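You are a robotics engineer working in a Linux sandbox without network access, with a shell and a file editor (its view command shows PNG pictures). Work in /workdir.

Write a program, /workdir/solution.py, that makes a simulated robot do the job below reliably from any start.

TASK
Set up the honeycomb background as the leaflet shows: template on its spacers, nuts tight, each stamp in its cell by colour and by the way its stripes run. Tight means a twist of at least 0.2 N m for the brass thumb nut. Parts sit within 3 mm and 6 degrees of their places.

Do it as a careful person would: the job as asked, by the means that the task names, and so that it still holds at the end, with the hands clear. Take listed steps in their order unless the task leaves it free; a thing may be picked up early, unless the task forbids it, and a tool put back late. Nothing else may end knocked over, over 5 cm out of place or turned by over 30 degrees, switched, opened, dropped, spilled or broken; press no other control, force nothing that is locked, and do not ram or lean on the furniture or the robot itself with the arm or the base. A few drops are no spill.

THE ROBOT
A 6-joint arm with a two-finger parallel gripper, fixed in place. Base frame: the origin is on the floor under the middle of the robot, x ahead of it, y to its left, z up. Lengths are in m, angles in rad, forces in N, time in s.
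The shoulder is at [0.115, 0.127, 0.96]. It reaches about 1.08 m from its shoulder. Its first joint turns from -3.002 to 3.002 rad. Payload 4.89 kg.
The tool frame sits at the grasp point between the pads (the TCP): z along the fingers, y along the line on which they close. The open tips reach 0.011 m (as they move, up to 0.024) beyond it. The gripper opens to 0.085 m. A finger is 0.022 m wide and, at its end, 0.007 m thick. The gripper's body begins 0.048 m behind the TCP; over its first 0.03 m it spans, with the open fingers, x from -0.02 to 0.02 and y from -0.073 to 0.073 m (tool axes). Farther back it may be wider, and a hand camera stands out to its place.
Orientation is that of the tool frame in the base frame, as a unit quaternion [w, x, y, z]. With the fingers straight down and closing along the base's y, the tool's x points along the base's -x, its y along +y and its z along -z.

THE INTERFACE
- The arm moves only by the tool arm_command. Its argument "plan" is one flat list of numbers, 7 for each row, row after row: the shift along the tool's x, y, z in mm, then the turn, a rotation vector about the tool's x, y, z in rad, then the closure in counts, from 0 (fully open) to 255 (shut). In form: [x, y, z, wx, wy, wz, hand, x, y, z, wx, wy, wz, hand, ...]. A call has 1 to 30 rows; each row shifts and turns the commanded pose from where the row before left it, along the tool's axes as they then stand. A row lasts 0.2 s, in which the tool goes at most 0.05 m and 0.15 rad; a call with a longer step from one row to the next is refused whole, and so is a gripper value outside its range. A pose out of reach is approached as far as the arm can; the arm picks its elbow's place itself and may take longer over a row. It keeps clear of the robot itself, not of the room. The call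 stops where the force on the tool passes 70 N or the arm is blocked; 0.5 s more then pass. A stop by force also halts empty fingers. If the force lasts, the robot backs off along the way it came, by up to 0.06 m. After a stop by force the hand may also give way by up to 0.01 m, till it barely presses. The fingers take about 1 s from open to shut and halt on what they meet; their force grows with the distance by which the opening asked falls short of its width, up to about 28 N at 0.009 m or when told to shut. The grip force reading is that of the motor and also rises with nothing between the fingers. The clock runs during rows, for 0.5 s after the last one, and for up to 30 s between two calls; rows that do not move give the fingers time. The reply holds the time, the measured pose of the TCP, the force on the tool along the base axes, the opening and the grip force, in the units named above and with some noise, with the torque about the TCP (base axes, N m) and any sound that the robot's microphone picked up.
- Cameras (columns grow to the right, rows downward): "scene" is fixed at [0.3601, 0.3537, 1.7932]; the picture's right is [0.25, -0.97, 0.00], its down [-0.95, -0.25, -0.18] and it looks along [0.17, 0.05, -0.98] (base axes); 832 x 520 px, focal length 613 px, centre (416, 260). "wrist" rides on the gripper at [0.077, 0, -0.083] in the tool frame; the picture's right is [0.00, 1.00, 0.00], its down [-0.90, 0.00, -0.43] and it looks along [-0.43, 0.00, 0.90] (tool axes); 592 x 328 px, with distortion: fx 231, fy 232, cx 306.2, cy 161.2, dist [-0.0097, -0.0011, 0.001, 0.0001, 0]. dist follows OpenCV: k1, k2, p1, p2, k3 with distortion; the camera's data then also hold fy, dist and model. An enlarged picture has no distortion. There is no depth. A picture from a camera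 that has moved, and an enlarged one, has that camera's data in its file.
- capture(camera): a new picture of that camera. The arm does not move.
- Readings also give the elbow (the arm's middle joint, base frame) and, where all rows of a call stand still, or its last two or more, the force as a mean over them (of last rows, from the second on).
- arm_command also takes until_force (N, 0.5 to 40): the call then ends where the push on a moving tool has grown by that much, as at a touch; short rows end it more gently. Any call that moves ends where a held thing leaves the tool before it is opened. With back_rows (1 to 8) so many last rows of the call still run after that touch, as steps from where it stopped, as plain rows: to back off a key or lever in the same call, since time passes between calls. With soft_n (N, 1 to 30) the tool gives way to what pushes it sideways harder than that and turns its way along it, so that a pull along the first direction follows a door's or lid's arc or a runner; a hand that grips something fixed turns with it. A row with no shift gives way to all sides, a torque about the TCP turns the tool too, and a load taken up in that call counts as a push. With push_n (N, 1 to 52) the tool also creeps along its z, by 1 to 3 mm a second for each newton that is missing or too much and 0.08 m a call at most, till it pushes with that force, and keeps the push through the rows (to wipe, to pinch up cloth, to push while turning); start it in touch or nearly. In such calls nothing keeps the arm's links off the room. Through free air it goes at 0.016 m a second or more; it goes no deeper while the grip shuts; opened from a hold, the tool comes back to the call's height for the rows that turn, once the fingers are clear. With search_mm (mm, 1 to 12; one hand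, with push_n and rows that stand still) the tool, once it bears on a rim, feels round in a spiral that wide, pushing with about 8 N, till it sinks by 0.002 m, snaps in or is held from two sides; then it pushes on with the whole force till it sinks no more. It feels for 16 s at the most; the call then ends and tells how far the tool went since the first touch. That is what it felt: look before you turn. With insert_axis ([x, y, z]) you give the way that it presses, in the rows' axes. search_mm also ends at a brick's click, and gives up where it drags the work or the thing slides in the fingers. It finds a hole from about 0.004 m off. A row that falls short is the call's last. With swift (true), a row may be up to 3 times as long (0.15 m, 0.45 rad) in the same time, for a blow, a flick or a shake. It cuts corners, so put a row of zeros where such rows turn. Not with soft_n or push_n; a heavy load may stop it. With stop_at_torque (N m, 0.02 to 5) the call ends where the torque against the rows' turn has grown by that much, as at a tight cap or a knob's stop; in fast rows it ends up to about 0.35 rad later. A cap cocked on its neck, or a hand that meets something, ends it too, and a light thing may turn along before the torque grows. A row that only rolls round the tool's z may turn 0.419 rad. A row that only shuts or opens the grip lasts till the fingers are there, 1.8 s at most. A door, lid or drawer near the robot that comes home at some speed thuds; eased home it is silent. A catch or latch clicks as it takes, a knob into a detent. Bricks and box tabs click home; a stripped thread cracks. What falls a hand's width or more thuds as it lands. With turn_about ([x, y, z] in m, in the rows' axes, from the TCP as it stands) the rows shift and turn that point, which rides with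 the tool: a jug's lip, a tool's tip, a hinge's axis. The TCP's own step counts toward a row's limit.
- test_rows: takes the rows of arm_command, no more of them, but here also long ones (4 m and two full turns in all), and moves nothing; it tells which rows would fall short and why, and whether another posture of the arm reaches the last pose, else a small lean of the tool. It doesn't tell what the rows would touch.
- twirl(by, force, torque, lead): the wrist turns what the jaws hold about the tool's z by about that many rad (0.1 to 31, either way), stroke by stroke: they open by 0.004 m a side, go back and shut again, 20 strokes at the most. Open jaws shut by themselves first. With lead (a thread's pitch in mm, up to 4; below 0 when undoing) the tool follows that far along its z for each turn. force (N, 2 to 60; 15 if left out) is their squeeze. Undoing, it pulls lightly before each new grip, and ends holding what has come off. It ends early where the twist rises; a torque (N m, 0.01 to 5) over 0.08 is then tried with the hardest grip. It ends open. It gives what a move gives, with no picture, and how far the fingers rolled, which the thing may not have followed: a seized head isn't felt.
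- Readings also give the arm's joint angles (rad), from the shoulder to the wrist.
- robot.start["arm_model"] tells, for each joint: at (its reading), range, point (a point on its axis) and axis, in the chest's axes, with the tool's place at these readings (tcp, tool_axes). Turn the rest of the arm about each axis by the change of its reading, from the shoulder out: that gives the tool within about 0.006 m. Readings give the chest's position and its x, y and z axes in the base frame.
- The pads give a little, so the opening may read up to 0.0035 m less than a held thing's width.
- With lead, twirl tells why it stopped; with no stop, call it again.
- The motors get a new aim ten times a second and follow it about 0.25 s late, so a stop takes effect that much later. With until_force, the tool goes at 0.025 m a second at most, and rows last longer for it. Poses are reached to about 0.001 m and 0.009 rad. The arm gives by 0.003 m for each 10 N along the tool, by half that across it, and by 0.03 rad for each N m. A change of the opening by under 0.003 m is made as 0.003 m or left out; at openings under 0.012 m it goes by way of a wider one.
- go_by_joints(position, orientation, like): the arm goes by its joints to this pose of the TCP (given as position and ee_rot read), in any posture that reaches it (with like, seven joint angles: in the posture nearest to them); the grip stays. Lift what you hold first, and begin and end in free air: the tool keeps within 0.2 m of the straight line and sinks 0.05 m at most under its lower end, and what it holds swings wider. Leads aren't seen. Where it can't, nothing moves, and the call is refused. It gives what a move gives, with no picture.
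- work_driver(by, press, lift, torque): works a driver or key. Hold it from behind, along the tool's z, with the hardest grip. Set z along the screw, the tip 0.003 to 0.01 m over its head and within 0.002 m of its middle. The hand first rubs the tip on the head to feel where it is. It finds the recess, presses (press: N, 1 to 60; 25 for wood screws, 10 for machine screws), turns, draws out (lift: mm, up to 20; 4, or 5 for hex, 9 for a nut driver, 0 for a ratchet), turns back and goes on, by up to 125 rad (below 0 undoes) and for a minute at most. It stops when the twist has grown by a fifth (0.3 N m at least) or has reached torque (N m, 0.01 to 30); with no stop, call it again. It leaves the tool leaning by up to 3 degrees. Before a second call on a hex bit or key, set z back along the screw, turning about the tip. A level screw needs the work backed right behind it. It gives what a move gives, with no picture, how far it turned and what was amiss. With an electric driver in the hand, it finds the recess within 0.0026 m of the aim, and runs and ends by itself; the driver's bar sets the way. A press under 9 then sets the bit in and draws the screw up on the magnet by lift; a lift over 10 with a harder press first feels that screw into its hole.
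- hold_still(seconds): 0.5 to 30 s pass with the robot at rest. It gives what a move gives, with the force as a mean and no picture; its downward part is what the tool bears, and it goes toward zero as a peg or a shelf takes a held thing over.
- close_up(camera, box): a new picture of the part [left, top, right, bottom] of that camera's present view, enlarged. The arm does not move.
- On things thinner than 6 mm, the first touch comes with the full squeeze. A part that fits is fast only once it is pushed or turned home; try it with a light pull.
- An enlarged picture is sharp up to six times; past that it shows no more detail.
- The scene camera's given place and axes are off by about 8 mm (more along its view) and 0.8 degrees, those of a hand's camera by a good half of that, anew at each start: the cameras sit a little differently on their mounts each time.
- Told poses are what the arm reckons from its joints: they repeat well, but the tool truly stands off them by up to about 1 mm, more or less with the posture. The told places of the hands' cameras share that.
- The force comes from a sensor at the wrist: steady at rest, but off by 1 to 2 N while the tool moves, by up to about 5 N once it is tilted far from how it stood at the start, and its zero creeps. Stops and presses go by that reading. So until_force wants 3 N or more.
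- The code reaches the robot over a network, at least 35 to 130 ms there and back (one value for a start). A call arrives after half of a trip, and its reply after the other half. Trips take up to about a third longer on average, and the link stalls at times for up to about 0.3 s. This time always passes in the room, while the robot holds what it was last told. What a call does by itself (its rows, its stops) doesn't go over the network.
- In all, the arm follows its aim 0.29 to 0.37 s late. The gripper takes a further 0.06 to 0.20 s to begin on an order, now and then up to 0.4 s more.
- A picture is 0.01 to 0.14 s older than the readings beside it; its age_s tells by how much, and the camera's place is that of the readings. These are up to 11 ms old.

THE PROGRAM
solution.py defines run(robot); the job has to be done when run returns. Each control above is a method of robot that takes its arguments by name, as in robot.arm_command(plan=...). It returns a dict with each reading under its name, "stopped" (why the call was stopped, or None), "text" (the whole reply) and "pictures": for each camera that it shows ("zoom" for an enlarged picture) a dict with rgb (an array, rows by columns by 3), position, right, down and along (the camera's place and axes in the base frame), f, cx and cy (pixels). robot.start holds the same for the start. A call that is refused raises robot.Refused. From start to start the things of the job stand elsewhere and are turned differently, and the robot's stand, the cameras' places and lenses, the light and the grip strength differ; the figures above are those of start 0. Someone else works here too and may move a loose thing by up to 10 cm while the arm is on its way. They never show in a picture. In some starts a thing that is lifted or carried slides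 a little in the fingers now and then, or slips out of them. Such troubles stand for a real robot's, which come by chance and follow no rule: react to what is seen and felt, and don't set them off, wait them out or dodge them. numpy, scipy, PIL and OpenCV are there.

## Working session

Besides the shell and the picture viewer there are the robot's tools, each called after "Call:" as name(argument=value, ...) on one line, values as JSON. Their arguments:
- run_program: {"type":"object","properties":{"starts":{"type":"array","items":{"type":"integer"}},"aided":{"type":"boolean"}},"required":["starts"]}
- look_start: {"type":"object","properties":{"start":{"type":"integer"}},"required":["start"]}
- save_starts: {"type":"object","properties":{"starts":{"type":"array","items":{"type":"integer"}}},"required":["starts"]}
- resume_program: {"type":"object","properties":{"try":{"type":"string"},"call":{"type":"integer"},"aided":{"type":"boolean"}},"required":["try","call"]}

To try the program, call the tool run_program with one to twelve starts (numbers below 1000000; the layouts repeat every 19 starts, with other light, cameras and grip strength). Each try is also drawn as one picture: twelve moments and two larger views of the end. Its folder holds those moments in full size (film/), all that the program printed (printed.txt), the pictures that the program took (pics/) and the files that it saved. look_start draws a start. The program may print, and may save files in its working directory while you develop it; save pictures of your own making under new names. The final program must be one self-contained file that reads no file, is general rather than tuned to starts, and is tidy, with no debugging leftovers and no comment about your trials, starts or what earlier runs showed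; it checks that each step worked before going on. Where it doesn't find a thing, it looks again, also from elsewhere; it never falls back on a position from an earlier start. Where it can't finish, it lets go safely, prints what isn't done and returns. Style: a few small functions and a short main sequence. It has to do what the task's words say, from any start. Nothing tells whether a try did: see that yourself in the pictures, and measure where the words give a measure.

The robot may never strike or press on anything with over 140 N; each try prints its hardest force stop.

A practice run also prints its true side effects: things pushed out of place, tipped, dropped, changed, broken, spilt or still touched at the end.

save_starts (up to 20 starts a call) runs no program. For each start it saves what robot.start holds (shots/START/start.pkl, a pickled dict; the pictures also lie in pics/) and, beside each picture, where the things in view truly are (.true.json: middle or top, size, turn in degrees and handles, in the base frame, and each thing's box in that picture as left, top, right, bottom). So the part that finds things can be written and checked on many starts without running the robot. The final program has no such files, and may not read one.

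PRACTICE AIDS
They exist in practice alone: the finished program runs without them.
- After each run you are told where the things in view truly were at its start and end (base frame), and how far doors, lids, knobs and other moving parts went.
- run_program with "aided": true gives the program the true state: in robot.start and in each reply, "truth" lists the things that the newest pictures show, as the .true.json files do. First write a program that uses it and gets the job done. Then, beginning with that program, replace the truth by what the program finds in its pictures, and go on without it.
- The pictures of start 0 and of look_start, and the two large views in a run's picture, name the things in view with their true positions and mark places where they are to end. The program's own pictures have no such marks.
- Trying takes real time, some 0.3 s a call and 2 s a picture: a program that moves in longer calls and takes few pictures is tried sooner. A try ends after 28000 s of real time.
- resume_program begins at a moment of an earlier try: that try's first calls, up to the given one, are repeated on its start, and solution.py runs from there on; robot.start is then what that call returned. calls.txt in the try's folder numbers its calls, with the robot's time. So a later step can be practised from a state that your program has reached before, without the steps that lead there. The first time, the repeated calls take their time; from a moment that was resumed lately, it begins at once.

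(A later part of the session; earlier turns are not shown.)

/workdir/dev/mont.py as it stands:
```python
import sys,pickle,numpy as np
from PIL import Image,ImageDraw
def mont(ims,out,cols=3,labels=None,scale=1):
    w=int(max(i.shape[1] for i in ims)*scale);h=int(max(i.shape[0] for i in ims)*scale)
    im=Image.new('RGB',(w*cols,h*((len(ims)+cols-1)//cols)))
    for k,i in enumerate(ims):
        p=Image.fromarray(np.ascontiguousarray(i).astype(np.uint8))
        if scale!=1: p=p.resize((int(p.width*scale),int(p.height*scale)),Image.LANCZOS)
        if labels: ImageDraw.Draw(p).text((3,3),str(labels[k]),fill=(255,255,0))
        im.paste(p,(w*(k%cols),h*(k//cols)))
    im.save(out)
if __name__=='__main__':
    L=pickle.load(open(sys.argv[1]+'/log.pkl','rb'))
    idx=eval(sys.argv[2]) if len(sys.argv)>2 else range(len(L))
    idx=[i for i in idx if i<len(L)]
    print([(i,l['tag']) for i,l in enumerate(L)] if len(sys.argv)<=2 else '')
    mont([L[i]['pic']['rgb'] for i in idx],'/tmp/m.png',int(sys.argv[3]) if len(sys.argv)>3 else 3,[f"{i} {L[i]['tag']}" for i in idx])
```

```bash
cd /workdir; cat src/e.py src/f.py
```

```text
# ---------------------------------------------------------------- finding parts

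def patches_of(view, points, colour):
    """The patches of a raster that have the colour and stand out from the ground around them."""
    rgb = np.nan_to_num(view.colours(points)) + .004
    ground = cv2.medianBlur(np.uint8(rgb.clip(0, 1) * 255), 61) / 255 + .004
    mask = view.unblocked(points, coloured(rgb, colour), None if colour == 'white' else TEMPLATE_TOP - .001)
    if colour == 'white':
        mask &= rgb[..., 2] > 1.2 * ground[..., 2]
    if colour in ('gold', 'copper'):
        mask &= rgb[..., 2] / rgb[..., 0] < .72 * ground[..., 2] / ground[..., 0]
    if colour == 'teal':  # bluer than the mat, and not the platform's ruler
        mat, eye = view.rgb[coloured(view.rgb, 'mat')], view.pose[:3, 3]
        mask &= rgb[..., 2] / rgb[..., 1] > 1.13 * np.median([.8, *mat[:, 2] / mat[:, 1]])
        mask = cleaned(mask & ~hidden(2 * points - eye, eye, [RULER_SLAB]), 3, 7)
    return [points[patch[:, 1], patch[:, 0]] for patch in blobs(mask, 3, 3)]


def changes(view, earlier, points):
    """The patches of a raster that look other than in an earlier view from the same place."""
    ratio = np.nan_to_num(np.log((view.colours(points) + .05) / (earlier.colours(points) + .05)))
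    mask = view.unblocked(points, abs(ratio - np.median(ratio, axis=(0, 1))).max(2) > .1)
    return [points[patch[:, 1], patch[:, 0]] for patch in blobs(cleaned(mask, 1, 3), 9, 3)]


def triangulate(views, points):
    """Where the rays from two views through their points come nearest to each other."""
    eyes = np.array([view.pose[:3, 3] for view in views])
    rays = points - eyes
    lengths = np.linalg.lstsq(rays.T * (1, -1), eyes[1] - eyes[0])[0]
    return (eyes + rays * lengths[:, None]).mean(0)


def tumble(shape, start):
    """A random pose of a part around the patch that was taken for its heart, half the time on its side."""
    turn = spun(CHANCE.uniform(0, 2 * np.pi)) @ pitched(np.pi / 2)
    if CHANCE.random() < .5:
        turn = frame(turn=Rotation.random(random_state=CHANCE).as_rotvec())
    height = CHANCE.uniform(0, .045) if shape is STAMP else shape.heart  # its knob or its rubber may be the patch
    return frame(apply(start, (0, 0, shape.heart))) @ turn @ frame((0, 0, -height))


def best_pose(views, shape, start, ground, tumbled):
    """Fits a shape from many guesses near a start, and in any tilt if it may have tumbled.

    Returns the best pose that is not sunk into the ground, and its share.
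    """
    heart, found = frame((0, 0, shape.heart)), []
    leaders, sway = [start], np.array([0, 0, .015] if tumbled else [.003] * 3) / shape.size
    for batch in range(19 if tumbled else 3):
        for i in range(30):
            guess = leaders[i % len(leaders)] @ heart @ frame(turn=CHANCE.normal(0, sway)) @ inv(heart)
            widest = CHANCE.choice((.002, .004, .006))
            if tumbled and batch % 3:
                guess, widest = tumble(shape, start), .006
            pose, share = fit(views, shape, frame(CHANCE.normal(0, .004 * CHANCE.random(), 3)) @ guess, widest)
            sunk = np.mean(clearances(ground, apply(pose, shape.edges[:, 0])) < -.003)
            found.append((pose, share * (sunk < .15)))
        found.sort(key=lambda fitted: -fitted[1])
        if found[2][1] > max(.56, found[0][1] - .03):
            break
        leaders, sway = [pose for pose, _ in found[:3]], np.full(3, .008 / shape.size)
    return found[0]


def stereo(arm, shape, spot):
    """Close views of a spot from its left and from its right."""
    views = []
    for roll in (.3, -.3):
        arm.point_at(spot, .11, roll=roll)
        views.append(arm.look(spot, .08 + shape.size / 2))
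    return views


def label_of(views, stamp):
    """The label of a stamp with this pose, as read_label gives it."""
    def colours_at(points):
        points = apply(stamp, points + (0, 0, .0244))
        return np.vstack([view.colours(points) for view in views])
    return read_label(colours_at)


def guess_pose(views, shape, colour, spot):
    """A part standing where the views show its colour nearest to a spot, or else on the spot itself."""
    heading = 0
    for _ in range(2):
        points = grid(spot, .04 + shape.size / 2, .001)
        patches = [min((patch for patch in patches_of(view, points, colour) if .2 < len(patch) / shape.area < 3),
                       key=lambda patch: norm(patch.mean(0) - spot), default=[]) for view in views]
        if all(len(patch) and norm(patch.mean(0) - spot) < .01 + shape.size / 2 for patch in patches):
            spot = triangulate(views, np.array([patch.mean(0) for patch in patches]))
            along = np.linalg.eigh(np.cov(patches[0].T))[1][:, -1]
            heading = np.arctan2(along[1], along[0])
    return frame(spot - (0, 0, shape.heart), (0, 0, heading))


def inspect(arm, views, shape, colour, spot):
    """The pose of the part that two close views show near a spot, or None if there is none."""
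    ground = arm.relief.clip(max=0)
    pose, share = best_pose(views, shape, guess_pose(views, shape, colour, spot), ground, tumbled=True)
    if shape is NUT:  # it looks much the same upside down
        flipped = pose @ frame((0, 0, 2 * shape.heart), (np.pi, 0, 0))
        pose, share = max((pose, share), best_pose(views, shape, flipped, ground, tumbled=False),
                          key=lambda fitted: fitted[1])
    heading = label_of(views, pose)[2] if colour == 'teal' else 0
    body = apply(pose, .8 * shape.edges[:, 0] + (0, 0, .2 * shape.heart))
    filled = min(coloured(view.colours(body), colour).mean() for view in views)
    return pose @ spun(heading) if share > .45 and filled > .35 else None


def on_platform(place, margin):
    return (abs(place[:2]) < PLATFORM / 2 + margin).all()


def doubt_of(arm, shape, patch, area):
    """How unlike the part a patch is, by its size and its place.

    A stray part on the platform is in the way and comes first, but white patches there are mostly its own.
    """
    middle = patch.mean(0)
    distance = norm((middle - arm.near)[:2])
    doubt = abs(np.log(len(patch) / area)) + 1.5 * distance + 30 * max(abs(middle[0]) - .46, 0)
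    if shape is SPACER:
        return doubt + 10 * distance * on_platform(middle, .02)
    return doubt - 1.5 * on_platform(middle, 0)


def survey(arm, shape, colour, x, spin):
    """Looks down from a station. Returns the view and the spots where the part may be, the likeliest first."""
    arm.open_to(.085)
    arm.point_at((x, -.125, 0), .23, spin, pitch=.1)
    view, heart = arm.look(), (0, 0, shape.heart)
    points = arm.ground(grid((x, -.05, 0), (.26, .19), .001)).clip(max=(1, 1, 0)) + heart
    spots = [(doubt_of(arm, shape, patch, shape.area), *patch.mean(0)) for patch in patches_of(view, points, colour)]
    if shape is SPACER:  # on the platform its colour does not give it away, but the change and its shadow do
        patches = changes(view, arm.surveys.setdefault((x, spin), view), grid(heart, PLATFORM / 2 + .01, .001))
        spots += [(doubt_of(arm, shape, patch, 2.5 * shape.area) / 2, *patch.mean(0)) for patch in patches]
    return view, sorted(spots)


def find(arm, shape, colour):
    """Looks over the table from one station after another. Returns a part's pose and the views of it."""
    stations = sorted((0, -.14, .14, -.28, .28, -.38, .38), key=lambda x: abs(x - arm.near[0]))
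    rounds = [((0, 0), x) for x in stations[:3] if on_platform(arm.near, .04) and shape is not SPACER]
    for (spin, limit), x in rounds + list(product(((0, 1), (0, 2), (.5, 2), (-.5, 3)), stations)):
        view, spots = survey(arm, shape, colour, x, spin)
        for doubt, *spot in spots[:3]:
            if doubt < limit:
                views = stereo(arm, shape, spot)
                pose = inspect(arm, views, shape, colour, np.array(spot))
                if pose is not None:
                    return pose, views + [view]
    raise Unfinished(f'no {colour} {shape.name} is to be found')


def relief_around(arm, views, shape, pose):
    """The relief with the height of a stamp wherever no view shows bare ground, but for the part itself."""
    points, on_mat = arm.ground(FIELD), arm.relief > TABLE_HEIGHT
    colours = [view.colours(points) for view in views]
    bare = np.any([np.where(on_mat, coloured(rgb, 'mat'), coloured(rgb, 'wood')) for rgb in colours], axis=0)
    taken = ~bare & (arm.relief < 0) & (FIELD[..., 1] > -.235)
    own = [planes @ inv(pose) - (0, 0, 0, .003) for planes in shape.solids or [TEMPLATE_SLAB]]
    taken[taken] = ~np.all([hidden(points[taken], view.pose[:3, 3], own) for view in views[:2]], axis=0)
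    taken[taken] = ~hidden(points[taken], views[2].pose[:3, 3], arm.blocks)
    return arm.relief + .05 * cleaned(taken, 1, 3)


# ---------------------------------------------------------------- handling parts

def hand_points(shape):
    """Points on the hand: its fingers, open and shut on the shape, its body, its camera and its wrist."""
    half, tip, points = shape.width / 2, tip_reach(shape.width), []
    for back, out, side in product((0, .015, .03, .05), (.1, .55, 1), (1, -1)):
        points += [(x, side * (half + out * (.013 + .38 * back)), tip - back)
                   for x in np.linspace(-.011, .011, 3 if back else 7)]
    points += product((-.022, .022), np.linspace(-.06, .06, 7), [-.048])
    points += product((.06, .1), (-.04, -.015, .015, .04), (-.06, -.1))
    wrist = [flat(ring(32, .06), z) for z in np.arange(-.21, -.1, .01)]
    return np.vstack([points, flat(ring(24, .045), -.08), *wrist])


def all_points(shape, held):
    return np.vstack([hand_points(shape), apply(held, shape.edges[:, 0])])


def lean_of(pose):
    """How far a tool leans about its closing line; its camera hangs low at angles below zero."""
    return np.arctan2(pose[2, 0], -pose[2, 2])


def strain(arm, tool, points, relief):
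    """How awkward a pose of the hand is: leaning, turned, or close to other things."""
    lean = lean_of(tool)
    if not (-.63 < lean < 1.07 and abs(tool[2, 1]) < .6 and arm.reaches(tool) and arm.reaches(at_height(tool, .1))):
        return np.inf
    crowded = np.sum(clearances(relief, apply(tool, points)) < 0) / 160
    turn = abs(np.arctan2(-tool[1, 1], -tool[0, 1]))
    return max(lean, -1.6 * lean) ** 2 + 3 * tool[2, 1] ** 2 + .1 * turn + 4 * crowded ** .7


def grasp_sites(shape, pose):
    """Where a part can be gripped, each place with the part's pose; a spacer has no wrong side up."""
    if shape is TEMPLATE:
        return [(pose, frame((x, 0, shape.grasp), (0, 0, spin))) for x in (0, .04, -.04) for spin in (0, np.pi)]
    ways = [pose, pose @ frame((0, 0, .0102), (np.pi, 0, 0))] if shape is SPACER else [pose]
    return [(way, spun(np.arctan2(-way[2, 0], way[2, 1]) + spin) @ frame((0, aside, shape.grasp)))
            for way in ways for spin in np.radians(range(0, 360, 15)) for aside in (0, .004, -.004)]


def plan_grasp(arm, shape, pose, relief, whim):
    """The best pose of the tool on a part, and the part's pose in the tool; a whim varies the choice."""
    points, plans = hand_points(shape), []
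    for (way, site), lean in product(grasp_sites(shape, pose), np.radians(range(-180, 180, 5))):
        tool = way @ site @ DOWN @ pitched(lean) @ frame((0, 0, shape.depth - tip_reach(shape.width)))
        lift = max(0, .0015 - clearances(arm.relief, apply(tool, points)).min())
        if lift * -tool[2, 2] < shape.depth and lift < .01:
            tool = raised(tool, lift)
            detour = 1.5 * abs(lean) if abs(lean) < SLIGHT else 1.5 + 4 * max(0, lean - 1.05, -.61 - lean) ** 2
            cost = strain(arm, tool, points, relief) + detour + 100 * lift + 5 * norm(site[:2, 3]) ** .5
            plans.append((cost + whim * CHANCE.random(), tool, inv(tool) @ way))
    cost, tool, held = min(plans, key=lambda plan: plan[0], default=(np.inf, None, None))
    if cost == np.inf:
        raise Missed
    return tool, held


def holds(arm, shape):
    return arm.closure == 255 and abs(arm.opening - shape.width) < .0035


def pick(arm, shape, tool, held):
    """Grips a part, after a last look that it still lies where it was seen."""
    pose = tool @ held
    arm.travel(tool @ frame((0, 0, -.05)))
    view = arm.look(pose[:3, 3], .04 + shape.size * .7)
    again = fit([view], shape, pose, .002)[0]
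    if agreement(view, shape, again) < .47 or norm((inv(pose) @ again)[:3, 3]) > .004:
        raise Missed
    arm.open_to(shape.width + .012)
    arm.move(tool, step=.005, until_force=6)
    if norm((inv(tool) @ arm.pose)[:3, 3]) > max(.003, shape.depth / 2):
        raise Missed
    arm.open_to(0)
    arm.held = held
    if not holds(arm, shape):
        raise Missed


def carry(arm, shape, relief, *goals):
    """Brings the held part through the goals, low over the table and rising over what stands on the way."""
    way, points, tops = [arm.pose], all_points(shape, arm.held), maximum_filter(relief, 9)
    for start, end in pairwise(way + [goal @ inv(arm.held) for goal in goals]):
        count = int(max(norm((end - start)[:3, 3]) / .02, norm(turn_of(inv(start) @ end)) / .12)) + 1
        way += [between(start, end, (i + 1) / count) for i in range(count)]
    margin = .022 if shape is STAMP else .01
    heights = maximum_filter1d([pose[2, 3] + margin - clearances(tops, apply(pose, points)).min() for pose in way], 5)
    lifted = [at_height(pose, height) for pose, height in zip(way, heights)]
    for poses in (lifted[:1], lifted[1:], way[-1:]):
        arm.move(*poses, step=.025)
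        if not holds(arm, shape):
            arm.near = arm.pose[:3, 3]
            raise Missed


def let_go(arm):
    """Opens the fingers a little and draws them back."""
    if arm.closure == 255:
        arm.open_to(arm.opening + .01)
    arm.move(arm.pose @ frame((0, 0, -.03)), step=.01)


def set_down(arm, shape, relief):
    """Stands the held part on a bare piece of the mat, as upright as the hand can turn it."""
    room = cv2.distanceTransform(np.uint8(relief == BOARD_MIDDLE[2]), cv2.DIST_L2, 3) * .002
    worth = np.minimum(room, .035 + shape.size / 2) - .05 * norm(FIELD - arm.pose[:3, 3], axis=2)
    spot, points = FIELD.reshape(-1, 3)[worth.argmax()], all_points(shape, arm.held)
    tools = [frame(spot - apply(turn, arm.held[:3, 3])) @ turn
             for turn in (spun(spin) @ DOWN @ pitched(lean)
                          for spin in np.arange(-2, 2.1, .25) for lean in np.radians(range(-35, 61, 5)))]
    tools = [raised(tool, .003 - clearances(arm.relief, apply(tool, points)).min()) for tool in tools]
    tool = min(tools, key=lambda tool: strain(arm, tool, hand_points(shape), relief)
               + 4 * tilt_of(tool @ arm.held) + 50 * (tool @ arm.held)[2, 3])
    carry(arm, shape, relief, raised(tool, .012) @ arm.held)
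    arm.move(raised(tool, -.004), step=.004, until_force=4)
    arm.near = spot
    let_go(arm)


def measure_grip(arm, shape):
    """Measures with the hand camera how the part sits in the fingers; it may have slid or swung there."""
    pose, pads, found = arm.pose @ arm.held, arm.pose @ frame((0, 0, tip_reach(shape.width) - shape.depth)), []
    view = arm.look(apply(pose, (0, 0, shape.heart)), .03 + shape.size * .7)
    for swing in (0, .35, -.35, .7, -.7):
        start = pads @ pitched(swing) @ frame((0, 0, .01 * abs(swing))) @ inv(pads) @ pose
        fitted, share = best_pose([view], shape, start, arm.relief.clip(max=0), tumbled=False)
        slide = (inv(pads) @ fitted @ inv(pose) @ pads)[:3, 3]
        doubt = 30 * norm(slide * (1, 1, .2 if slide[2] > 0 else 2))  # it slides out of the fingers, not into them
        found.append((share - doubt * (share < .65), fitted))
        if share >= .65:
            break
    share, pose = max(found, key=lambda entry: entry[0])
    if share < .3:
        raise Missed
    arm.held = inv(arm.pose) @ pose


def upright_in_hand(arm):
    return tilt_of(DOWN @ arm.held) < SLIGHT


def lower(arm, shape, seat):
    """Lowers the part from just above its seat, feeling for the way in. True once it is well in."""
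    def height():
        return (arm.pose @ arm.held)[2, 3]

    arm.move(seat @ inv(arm.held), step=.004, until_force=5)
    downward = (-arm.pose[2, :3]).tolist()
    if (shape is NUT or height() > shape.entry - .003) and holds(arm, shape):
        arm.send([[0] * 6] * 2, push_n=6, search_mm=3, insert_axis=downward)
    for _ in range(3):
        if shape is not NUT and seat[2, 3] + .002 < height() < shape.entry - .002 and holds(arm, shape):
            wiggle = [frame(shift) @ arm.pose for shift in flat(ring(10, .0012), 0)]
            arm.move(*wiggle, arm.pose, push_n=5, insert_axis=downward)
    return height() < shape.entry - .003


def insert(arm, shape, relief, seat, folds):
    """Takes the held part to its seat and lets go of it there; small parts come from the front."""
    seat = min((seat @ spun(2 * np.pi * i / folds) for i in range(folds)),
               key=lambda pose: strain(arm, pose @ inv(arm.held), hand_points(shape), arm.relief))
    above = at_height(seat, shape.entry + .014)
    detour = [frame((x - seat[0, 3], -.125 - seat[1, 3], 0)) @ above
              for x in (np.clip(arm.pose[0, 3], -.15, .15), seat[0, 3]) if shape is not TEMPLATE]
    carry(arm, shape, relief, *detour, above)
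    arm.near = seat[:3, 3]
    for _ in range(3):
        measure_grip(arm, shape)
        if not upright_in_hand(arm):
            break
        arm.move(at_height(seat, shape.entry + .006) @ inv(arm.held), step=.005, until_force=6)
        if lower(arm, shape, seat) or not holds(arm, shape):
            return let_go(arm)
        arm.move(raised(arm.pose, .012), step=.005)
    raise Missed


def seated(arm, shape, colour, seat):
    """The part's pose if close views show it in its seat, else None."""
    views = stereo(arm, shape, apply(seat, (0, 0, shape.heart)))
    pose, share = fit(views, shape, seat)
    off = inv(seat) @ pose
    if shape is STAMP:
        shown, coverage, heading = label_of(views, pose)
        if shown != colour or coverage < .45 or colour == 'teal' and heading:
            return None
    return pose if share > .33 and norm(off[:3, 3]) < .0025 and tilt_of(off) < .07 else None


def tighten(arm, seat):
    """Turns the nut down its stud until the twist is twice found well over what is asked.

    Pads that slip on the nut are asked for less and less twist, but never for under 0.25 N m.
    """
    tool = frame(seat[:3, 3] + (0, 0, .004 + NUT.grasp - NUT.depth + tip_reach(NUT.width))) @ DOWN
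    arm.travel(raised(tool, .04))
    arm.open_to(NUT.width + .012)
    stops = 0
    for torque in [.35] * 4 + [.3] * 2 + [.25] * 6:
        arm.move(tool, step=.005, until_force=6)
        arm.reply = arm.robot.twirl(by=20, torque=torque, lead=1.25)
        stops += 'torque' in str(arm.reply['stopped'])
        if stops == 2 or arm.opening < .02:
            return let_go(arm)
    raise Unfinished('a thumb nut does not get tight')


def bring(arm, shape, colour, seat, whim):
    """One go at finding a part and taking it to its seat. One that lies too askew for that is only stood up."""
    pose, views = find(arm, shape, colour)
    arm.near = arm.source = pose[:3, 3]
    if shape is NUT and norm((pose - seat)[:2, 3]) < .003 and tilt_of(pose) < .1:
        return tighten(arm, seat)
    relief = relief_around(arm, views, shape, pose)
    tool, held = plan_grasp(arm, shape, pose, relief, whim)
    try:
        pick(arm, shape, tool, held)
        if upright_in_hand(arm):
            insert(arm, shape, relief, seat, 2 if colour == 'teal' else shape.folds)
    finally:
        if holds(arm, shape):
            set_down(arm, shape, relief)


def install(arm, shape, colour, seat):
    """Seats a part, beginning again after any mishap, and notes that it is there."""
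    for count in range(16):
        try:
            bring(arm, shape, colour, seat, .05 * count)
        except Missed:
            let_go(arm)
        if norm((arm.near - seat[:3, 3])[:2]) > .01:
            continue
        if shape is NUT and seated(arm, NUT, colour, raised(seat, .008)) is not None:
            tighten(arm, seat)
        pose = seated(arm, shape, colour, seat)
        if pose is not None:
            for corners, top in shape.cover:
                arm.note(apply(pose, flat(corners, 0))[:, :2], seat[2, 3] + top)
            arm.near = arm.source
            return
    raise Unfinished(f'the {colour} {shape.name} does not go into its place')
```

```bash
cd /workdir; cat src/g.py; cat dev/shim.py; cat /tmp/t8.py; cat dev/ed.py; ls dev runs | head -120
```

```text
# ---------------------------------------------------------------- the job

def survey_workplace(arm):
    locate_board(arm)
    locate_paper(arm)
    arm.note(rectangle(BOARD) + BOARD_MIDDLE[:2], BOARD_MIDDLE[2])
    arm.note(rectangle(PLATFORM), 0)
    for x in STUDS:
        arm.note(ring(12, .0045, (x, 0)), STUD_HEIGHT + .001)


def set_stamps(arm, labels):
    template = seated(arm, TEMPLATE, 'pink', frame((0, 0, .01)))
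    if template is None:
        raise Unfinished('the template is not in its place')
    middle = frame(template[:3, 3] * (1, 1, 0), turn_of(template) * (0, 0, 1))
    for cell, (colour, heading) in zip(CELLS, labels):
        install(arm, STAMP, colour, middle @ frame((*cell, 0)) @ spun(heading))


def run(robot):
    arm, to_do = Arm(robot), ['spacers', 'template', 'nuts', 'stamps']
    try:
        survey_workplace(arm)
        labels = read_leaflet(arm)
        for x in STUDS:
            install(arm, SPACER, 'white', frame((x, 0, 0)))
        to_do.remove('spacers')
        install(arm, TEMPLATE, 'pink', frame((0, 0, .01)))
        to_do.remove('template')
        for x in STUDS:
            install(arm, NUT, 'gold', frame((x, 0, TEMPLATE_TOP)))
        to_do.remove('nuts')
        set_stamps(arm, labels)
    except (Unfinished, robot.Refused) as reason:
        print(f'Not done: {", ".join(to_do)} ({reason}).')
        let_go(arm)
    arm.move(at_height(arm.pose, .2))


# ---- dev shim
import pickle, time, traceback
np.set_printoptions(precision=1, suppress=True, linewidth=200)
REC = []
_f = None
ARM = [None]
def log(*a):
    global _f
    if _f is None: _f = open('log.txt', 'w')
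    print(f"[{ARM[0].reply['clock']:6.1f}]" if ARM[0] else '', *a, file=_f, flush=True)
def six(T): return np.r_[T[:3, 3], turn_of(T)] * 1000
def things(r, name=''): return [t for t in r.get('truth', []) if name in t['name']]
_View_init = View.__init__
def _vi(self, picture, pose, blocks=()):
    _View_init(self, picture, pose, blocks); self.raw = picture
View.__init__ = _vi
def pack(v): return dict(pic={k: x for k, x in v.raw.items() if k != 'rgb'}, png=cv2.imencode('.png', v.raw['rgb'])[1], pose=v.pose.copy(), blocks=v.blocks)
_ainit = Arm.__init__
def _ai(self, robot):
    ARM[0] = self; _ainit(self, robot)
Arm.__init__ = _ai
_send = Arm.send
def send(self, rows, **o):
    before = self.origin @ self.pose; ok = _send(self, rows, **o); r = self.reply
    REC.append(dict(tag='send', rows=np.array(rows, float), o=o, before=before, after=self.origin @ self.pose, stopped=r['stopped'], text=r['text'] if not ok else '', who=traceback.extract_stack()[-3].name, clock=r['clock']))
    extra = [l for l in r['text'].split('\n') if not l.startswith(('clock','position','ee_rot','contact_f','wrist_t','grip_w','finger_f','joint','elbow','chest','truth','mean f'))]
    if not ok or extra or 'search_mm' in o: log('     send', len(rows), {k: v for k, v in o.items() if k != 'insert_axis'}, 'at', self.pose[:3, 3] * 1000, six(inv(DOWN) @ self.pose)[3:].round(), 'F', r['contact_force'], 'w', r['grip_width'], (r['stopped'] or '')[:70], [e[:150] for e in extra if not e.startswith('stopped')])
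    return ok
Arm.send = send
_look = Arm.look
NL = [0]; TRUTH = [None]
def look(self, *a, **k):
    v = _look(self, *a, **k); v.n = NL[0]; NL[0] += 1
    REC.append(dict(tag='look', n=v.n, view=pack(v), who=traceback.extract_stack()[-2].name, clock=self.reply['clock'], tool=self.pose, opening=self.opening, truth=TRUTH[0])); return v
Arm.look = look
def wrap(name, show, before=None):
    f = globals()[name]
    def g(*a, **k):
        if before: log(name, '>', before(*a, **k))
        try: r = f(*a, **k)
        except Missed:
            log('  MISSED in', name, 'line', traceback.extract_tb(sys.exc_info()[2])[-1].lineno, 'w', ARM[0].opening); raise
        if show: log('  ' + name, show(r, *a, **k))
        return r
    globals()[name] = g
import sys
_fit = fit
def fit(views, shape, pose, *a):
    r = _fit(views, shape, pose, *a); who = sys._getframe(1).f_code.co_name
    if who != 'best_pose':
        log('   fit', who, [v.n for v in views], round(r[1], 2), 'off', six(inv(pose) @ r[0]), 'at', r[0][:3, 3] * 1000); REC.append(dict(tag='fit', who=who, ns=[v.n for v in views], shape=shape.name, start=pose, pose=r[0], share=r[1]))
    return r
def _bp(r, views, shape, start, ground, tumbled):
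    REC.append(dict(tag='fit', who='best', ns=[v.n for v in views], shape=shape.name, start=start, pose=r[0], share=r[1]))
    return f"{[v.n for v in views]} {r[1]:.2f} at {r[0][:3, 3] * 1000} tilt {np.degrees(tilt_of(r[0])):.1f}" + ('' if tumbled else f" off {six(inv(start) @ r[0])}")
wrap('best_pose', _bp)
wrap('calibrate', lambda r, v: f"{six(r[0])} {six(r[1])} {r[2]:.2f}")
wrap('read_leaflet', lambda r, a: [(c, round(np.degrees(h))) for c, h in r])
wrap('survey', lambda r, arm, shape, colour, x, spin: f"{r[0].n} x {x} spin {spin} " + ' '.join(f'{d:.1f}@({a*1000:.0f},{b*1000:.0f})' for d, a, b, c in r[1][:4]))
wrap('inspect', lambda r, *a: r is not None)
def _ra(r, arm, views, shape, pose):
    REC.append(dict(tag='relief', ns=[v.n for v in views], relief=np.int8(r.clip(-.1,.12)*1000), pose=pose, shape=shape.name)); return ''
_rel = relief_around
def relief_around(*a):
    r = _rel(*a); _ra(r, *a); return r
wrap('plan_grasp', lambda r, *a: f"tool {r[0][:3, 3] * 1000} {six(inv(DOWN) @ r[0])[3:].round()} held {r[1][:3, 3] * 1000} lean {np.degrees(tilt_of(DOWN @ r[1])):.0f}")
wrap('pick', lambda r, arm, shape, tool, held: f"w {arm.opening} err {six(inv(tool) @ arm.pose)}")
wrap('lower', lambda r, arm, shape, seat: f"{r} foot {(arm.pose @ arm.held)[:3, 3] * 1000 - seat[:3, 3] * 1000}")
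wrap('seated', lambda r, *a: r is not None)
for _n in ('carry', 'measure_grip', 'insert', 'tighten'): wrap(_n, None)
wrap('set_down', lambda r, arm, *a: f"near {arm.near * 1000}", lambda *a: '')
wrap('install', None, lambda arm, shape, colour, seat: f"===== {colour} {shape.name} {seat[:3, 3] * 1000}")
class Spy:
    def __init__(self, robot): self._r = robot
    def __getattr__(self, k): return getattr(self._r, k)
    def close_up(self, **k):
        r = self._r.close_up(**k); TRUTH[0] = r.get('truth'); return r
    def twirl(self, **k):
        r = self._r.twirl(**k); log('     twirl', k, r['stopped'], r['contact_force'], r['wrist_torque'], r['position'], r['grip_width'], [l[:200] for l in r['text'].split('\n') if 'roll' in l or 'sound' in l]); return r
_run = run
def run(robot):
    try: _run(Spy(robot))
    except Exception: log(traceback.format_exc()); raise
    finally:
        a = ARM[0]; log('end')
        REC.append(dict(tag='state', origin=a.origin, camera_error=a.camera_error, mount=a.mount, things=things(robot.start)))
        pickle.dump(REC, open('rec.pkl', 'wb'))
exec(open('/workdir/dev/off.py').read())
import re,json
files={}
for f in glob.glob('/workdir/runs/*/pics/000_scene.png')+glob.glob('/workdir/shots/*/pics/000_scene.png'):
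    files[int(re.search(r'(?:shots/|start)(\d+)',f)[1])]=f
P={}
for s,f in files.items():
    j=json.load(open(f[:-3]+'json')); P[s]=dict(j,rgb=cv2.imread(f)[...,::-1].copy())
def tint(c): c=c.reshape(-1,3)+.002; return np.nanmedian(c/c[:,1:2],axis=0)
T=np.array([tint(p['rgb']/255) for p in P.values()]); print(np.median(T,0),T.std(0),T.min(0),T.max(0)); U=np.median(T,0)
def est(p,g):
    v=View(p,camera_pose(p)); v.rgb=np.float32(v.rgb*g); return paper_by_board(v)
raw={s:est(p,1) for s,p in P.items()}; 
lay={k:np.median([r[:3,3] for s,r in raw.items() if s%19==k and r is not None],0) for k in range(19)}
def rep(name,res):
    e={s:norm(r[:3,3]-lay[s%19])*1000 for s,r in res.items() if r is not None}
    print(name,'none',[s for s,r in res.items() if r is None][:12],sum(r is None for r in res.values()),'median',round(np.median(list(e.values()) or [0])),'worst',[(s,round(v)) for s,v in sorted(e.items(),key=lambda x:-x[1])[:6]])
rep('raw',raw)
rep('grey',{s:est(p,U/tint(p['rgb']/255)) for s,p in P.items()})
for g in ((.62,1,1.3),(.8,1,1.15),(1.3,1,.8),(1.6,1,.7)): rep(g,{s:est(p,np.array(g)) for s,p in P.items()})
def sub(path, old, new):
    s=open('/workdir/'+path).read(); assert s.count(old)==1,(path,old,s.count(old)); open('/workdir/'+path,'w').write(s.replace(old,new))
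dev:
bench.py
cal1.py
cal2.py
cal3.py
col.py
dims.py
drops.py
ed.py
last_dev.py
lg.sh
lib0.py
lib1.py
mont.py
mv.py
mv2.py
nonuts.py
notwirl.py
off.py
p1.py
p2.py
p3.py
p4.py
rec1.py
shim.py
show.py
summ.py
t_board.py
t_carry.py
t_cast.py
t_dims.py
t_fit.py
t_flip.py
t_flip2.py
t_flip3.py
t_floor.py
t_grips.py
t_insp.py
t_insp2.py
t_last.py
t_marg.py
t_nut.py
t_nut2.py
t_nut3.py
t_nut4.py
t_plan.py
t_plat.py
t_reach.py
t_refit.py
t_regress.py
t_search.py
t_spots.py
t_teal.py
t_teal2.py
t_tpl.py
t_track.py
t_wb.py
vis0.py
win.sh

runs:
002_start1
003_start0
005_start0
006_start19
006_start2
007_start2
008_start2
008_start21
009_start2
011_start107
011_start98
012_start114
012_start117
012_start118
012_start120
012_start122
012_start123
012_start124
012_start125
012_start126
012_start127
012_start128
012_start131
013_start117
014_start114
014_start118
014_start124
014_start125
014_start126
014_start127
014_start131
015_start2
016_start3
016_start7
017_start3
017_start7
018_start3
019_start10
019_start17
019_start4
020_start190
020_start191
020_start194
020_start196
020_start198
020_start199
020_start201
020_start202
020_start203
020_start204
020_start206
020_start208
021_start191
022_start209
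022_start210
022_start211
022_start212
022_start213
022_start214
```

```bash
cd /workdir; cat dev/t_wb.py; echo ------; cat dev/t_cast.py; echo -----; cat dev/off.py; ls /tmp/*.py /tmp/*.pkl; ls runs | tail -30
```

```text
exec(open('/workdir/dev/off.py').read())
import os
D={}
for d in sorted(glob.glob('runs/0[12]*')):
    if not os.path.exists(d+'/rec.pkl'): continue
    s=int(d.split('start')[1])
    if s in D: continue
    try: R=load(d); L=[r for r in R if r['tag']=='look']
    except Exception: continue
    if len(L)<9 or L[0].get('who')!='locate_paper': continue
    D[s]=[l['view'] for l in L[:11]]
pickle.dump(D,open('/tmp/first.pkl','wb')); print(len(D))
------
import cv2,numpy as np,glob,re
files={}
for f in glob.glob('/workdir/shots/*/pics/000_wrist.png')+glob.glob('/workdir/runs/*/pics/000_wrist.png'):
    files[int(re.search(r'(?:shots/|start)(\d+)',f)[1])]=f
def thumbs(cam,size):
    ims=[]
    for s in sorted(files):
        im=cv2.imread(files[s].replace('wrist',cam))
        if im is None: continue
        im=cv2.resize(im,size,interpolation=cv2.INTER_AREA); cv2.putText(im,str(s),(1,9),0,.33,(0,255,255),1); ims.append(im)
    while len(ims)%16: ims.append(ims[0]*0)
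    return np.vstack([np.hstack(ims[i:i+16]) for i in range(0,len(ims),16)])
print(len(files)); cv2.imwrite('/tmp/m.png',np.vstack([thumbs('wrist',(80,44)),thumbs('scene',(80,50))]))
-----
import sys,pickle,glob,types,importlib.util
sys.path.insert(0,'/workdir/dev')
from mont import mont
exec(''.join(open(f).read() for f in sorted(glob.glob('/workdir/src/*.py'))))
np.set_printoptions(precision=2,suppress=True,linewidth=170)
def six(T): return np.r_[T[:3, 3], turn_of(T)] * 1000
def rgb(p): return cv2.imdecode(p['png'],1)
def unpack(p):
    v=View(dict(p['pic'],rgb=rgb(p)),p['pose'],[fixblock(b) for b in p['blocks']]); v.raw=rgb(p); return v
def load(d): return pickle.load(open(d+'/rec.pkl','rb'))
def proj(v,P):
    s=apply(inv(v.pose),P); return s[...,:2]/s[...,2:]*v.focal+v.centre
def draw(v,shape,T,crop=None):
    im=v.raw.copy(); P,N,d,c=match(v,shape,T,.0006)
    for u,dd,cc in zip(proj(v,apply(T,P)),d,c):
        good=cc*np.exp(-(dd/.0004)**2)>.5
        cv2.circle(im,tuple(np.round(u*16).astype(int).tolist()),16,(0,0,255) if good else (255,0,0),-1,cv2.LINE_AA,4)
    if crop: im=im[:,296-crop:296+crop]
    return im

def fixblock(b):
    return np.vstack([b,-b[2]-(0,0,0,.12)]) if len(b)==5 else b
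KIND={'honeycomb template':('pink',TEMPLATE),'white spacer':('white',SPACER),'brass thumb nut':('gold',NUT),'gold hexagon stamp':('gold',STAMP),'copper hexagon stamp':('copper',STAMP),'striped hexagon stamp':('teal',STAMP)}

def fake(origin=np.eye(4)):
    a=Arm.__new__(Arm); a.origin=origin; a.relief=TABLE_HEIGHT + 4 * np.maximum(FIELD[..., 1] - .14, 0); a.blocks=[]; a.near=np.zeros(3)
    a.note(rectangle(BOARD) + BOARD_MIDDLE[:2], BOARD_MIDDLE[2]); a.note(rectangle(PLATFORM), 0)
    for x in STUDS: a.note(ring(12, .0045, (x, 0)), STUD_HEIGHT + .001)
    return a
FAKE=fake()
SH={s.name:s for s in (SPACER,NUT,STAMP,TEMPLATE)}
def overlay(v,S,T,k=2,half=None):
    im=cv2.resize(v.raw,None,fx=k,fy=k,interpolation=cv2.INTER_CUBIC); P,N,dd,cc=match(v,S,T,.0006)
    for u,a,b in zip(proj(v,apply(T,P)),dd,cc): cv2.circle(im,tuple(((u+.5)*k).astype(int).tolist()),1,(0,0,255) if b*np.exp(-(a/.0004)**2)>.5 else (255,0,0),-1)
    if half:
        c=(proj(v,apply(T,(0,0,S.heart)))*k).astype(int); im=np.pad(im,((2000,2000),(2000,2000),(0,0)))[2000+c[1]-half:2000+c[1]+half,2000+c[0]-half:2000+c[0]+half]
    return im
/tmp/cal0.pkl
/tmp/cal_006_start19.pkl
/tmp/cal_006_start2.pkl
/tmp/e1.py
/tmp/e2.py
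/tmp/e3.py
/tmp/e4.py
/tmp/e5.py
/tmp/e6.py
/tmp/first.pkl
/tmp/new.pkl
/tmp/old.pkl
/tmp/sol_dev.py
/tmp/t.py
/tmp/t1.py
/tmp/t2.py
/tmp/t3.py
/tmp/t4.py
/tmp/t5.py
/tmp/t6.py
/tmp/t7.py
/tmp/t8.py
024_start242
024_start244
024_start246
025_start228
026_start228
027_start228
028_start216
028_start247
028_start250
028_start251
028_start253
028_start255
028_start256
028_start257
028_start258
028_start259
028_start260
028_start264
029_start266
029_start267
029_start268
029_start269
029_start271
029_start273
029_start276
029_start279
029_start280
029_start281
029_start282
029_start284
```

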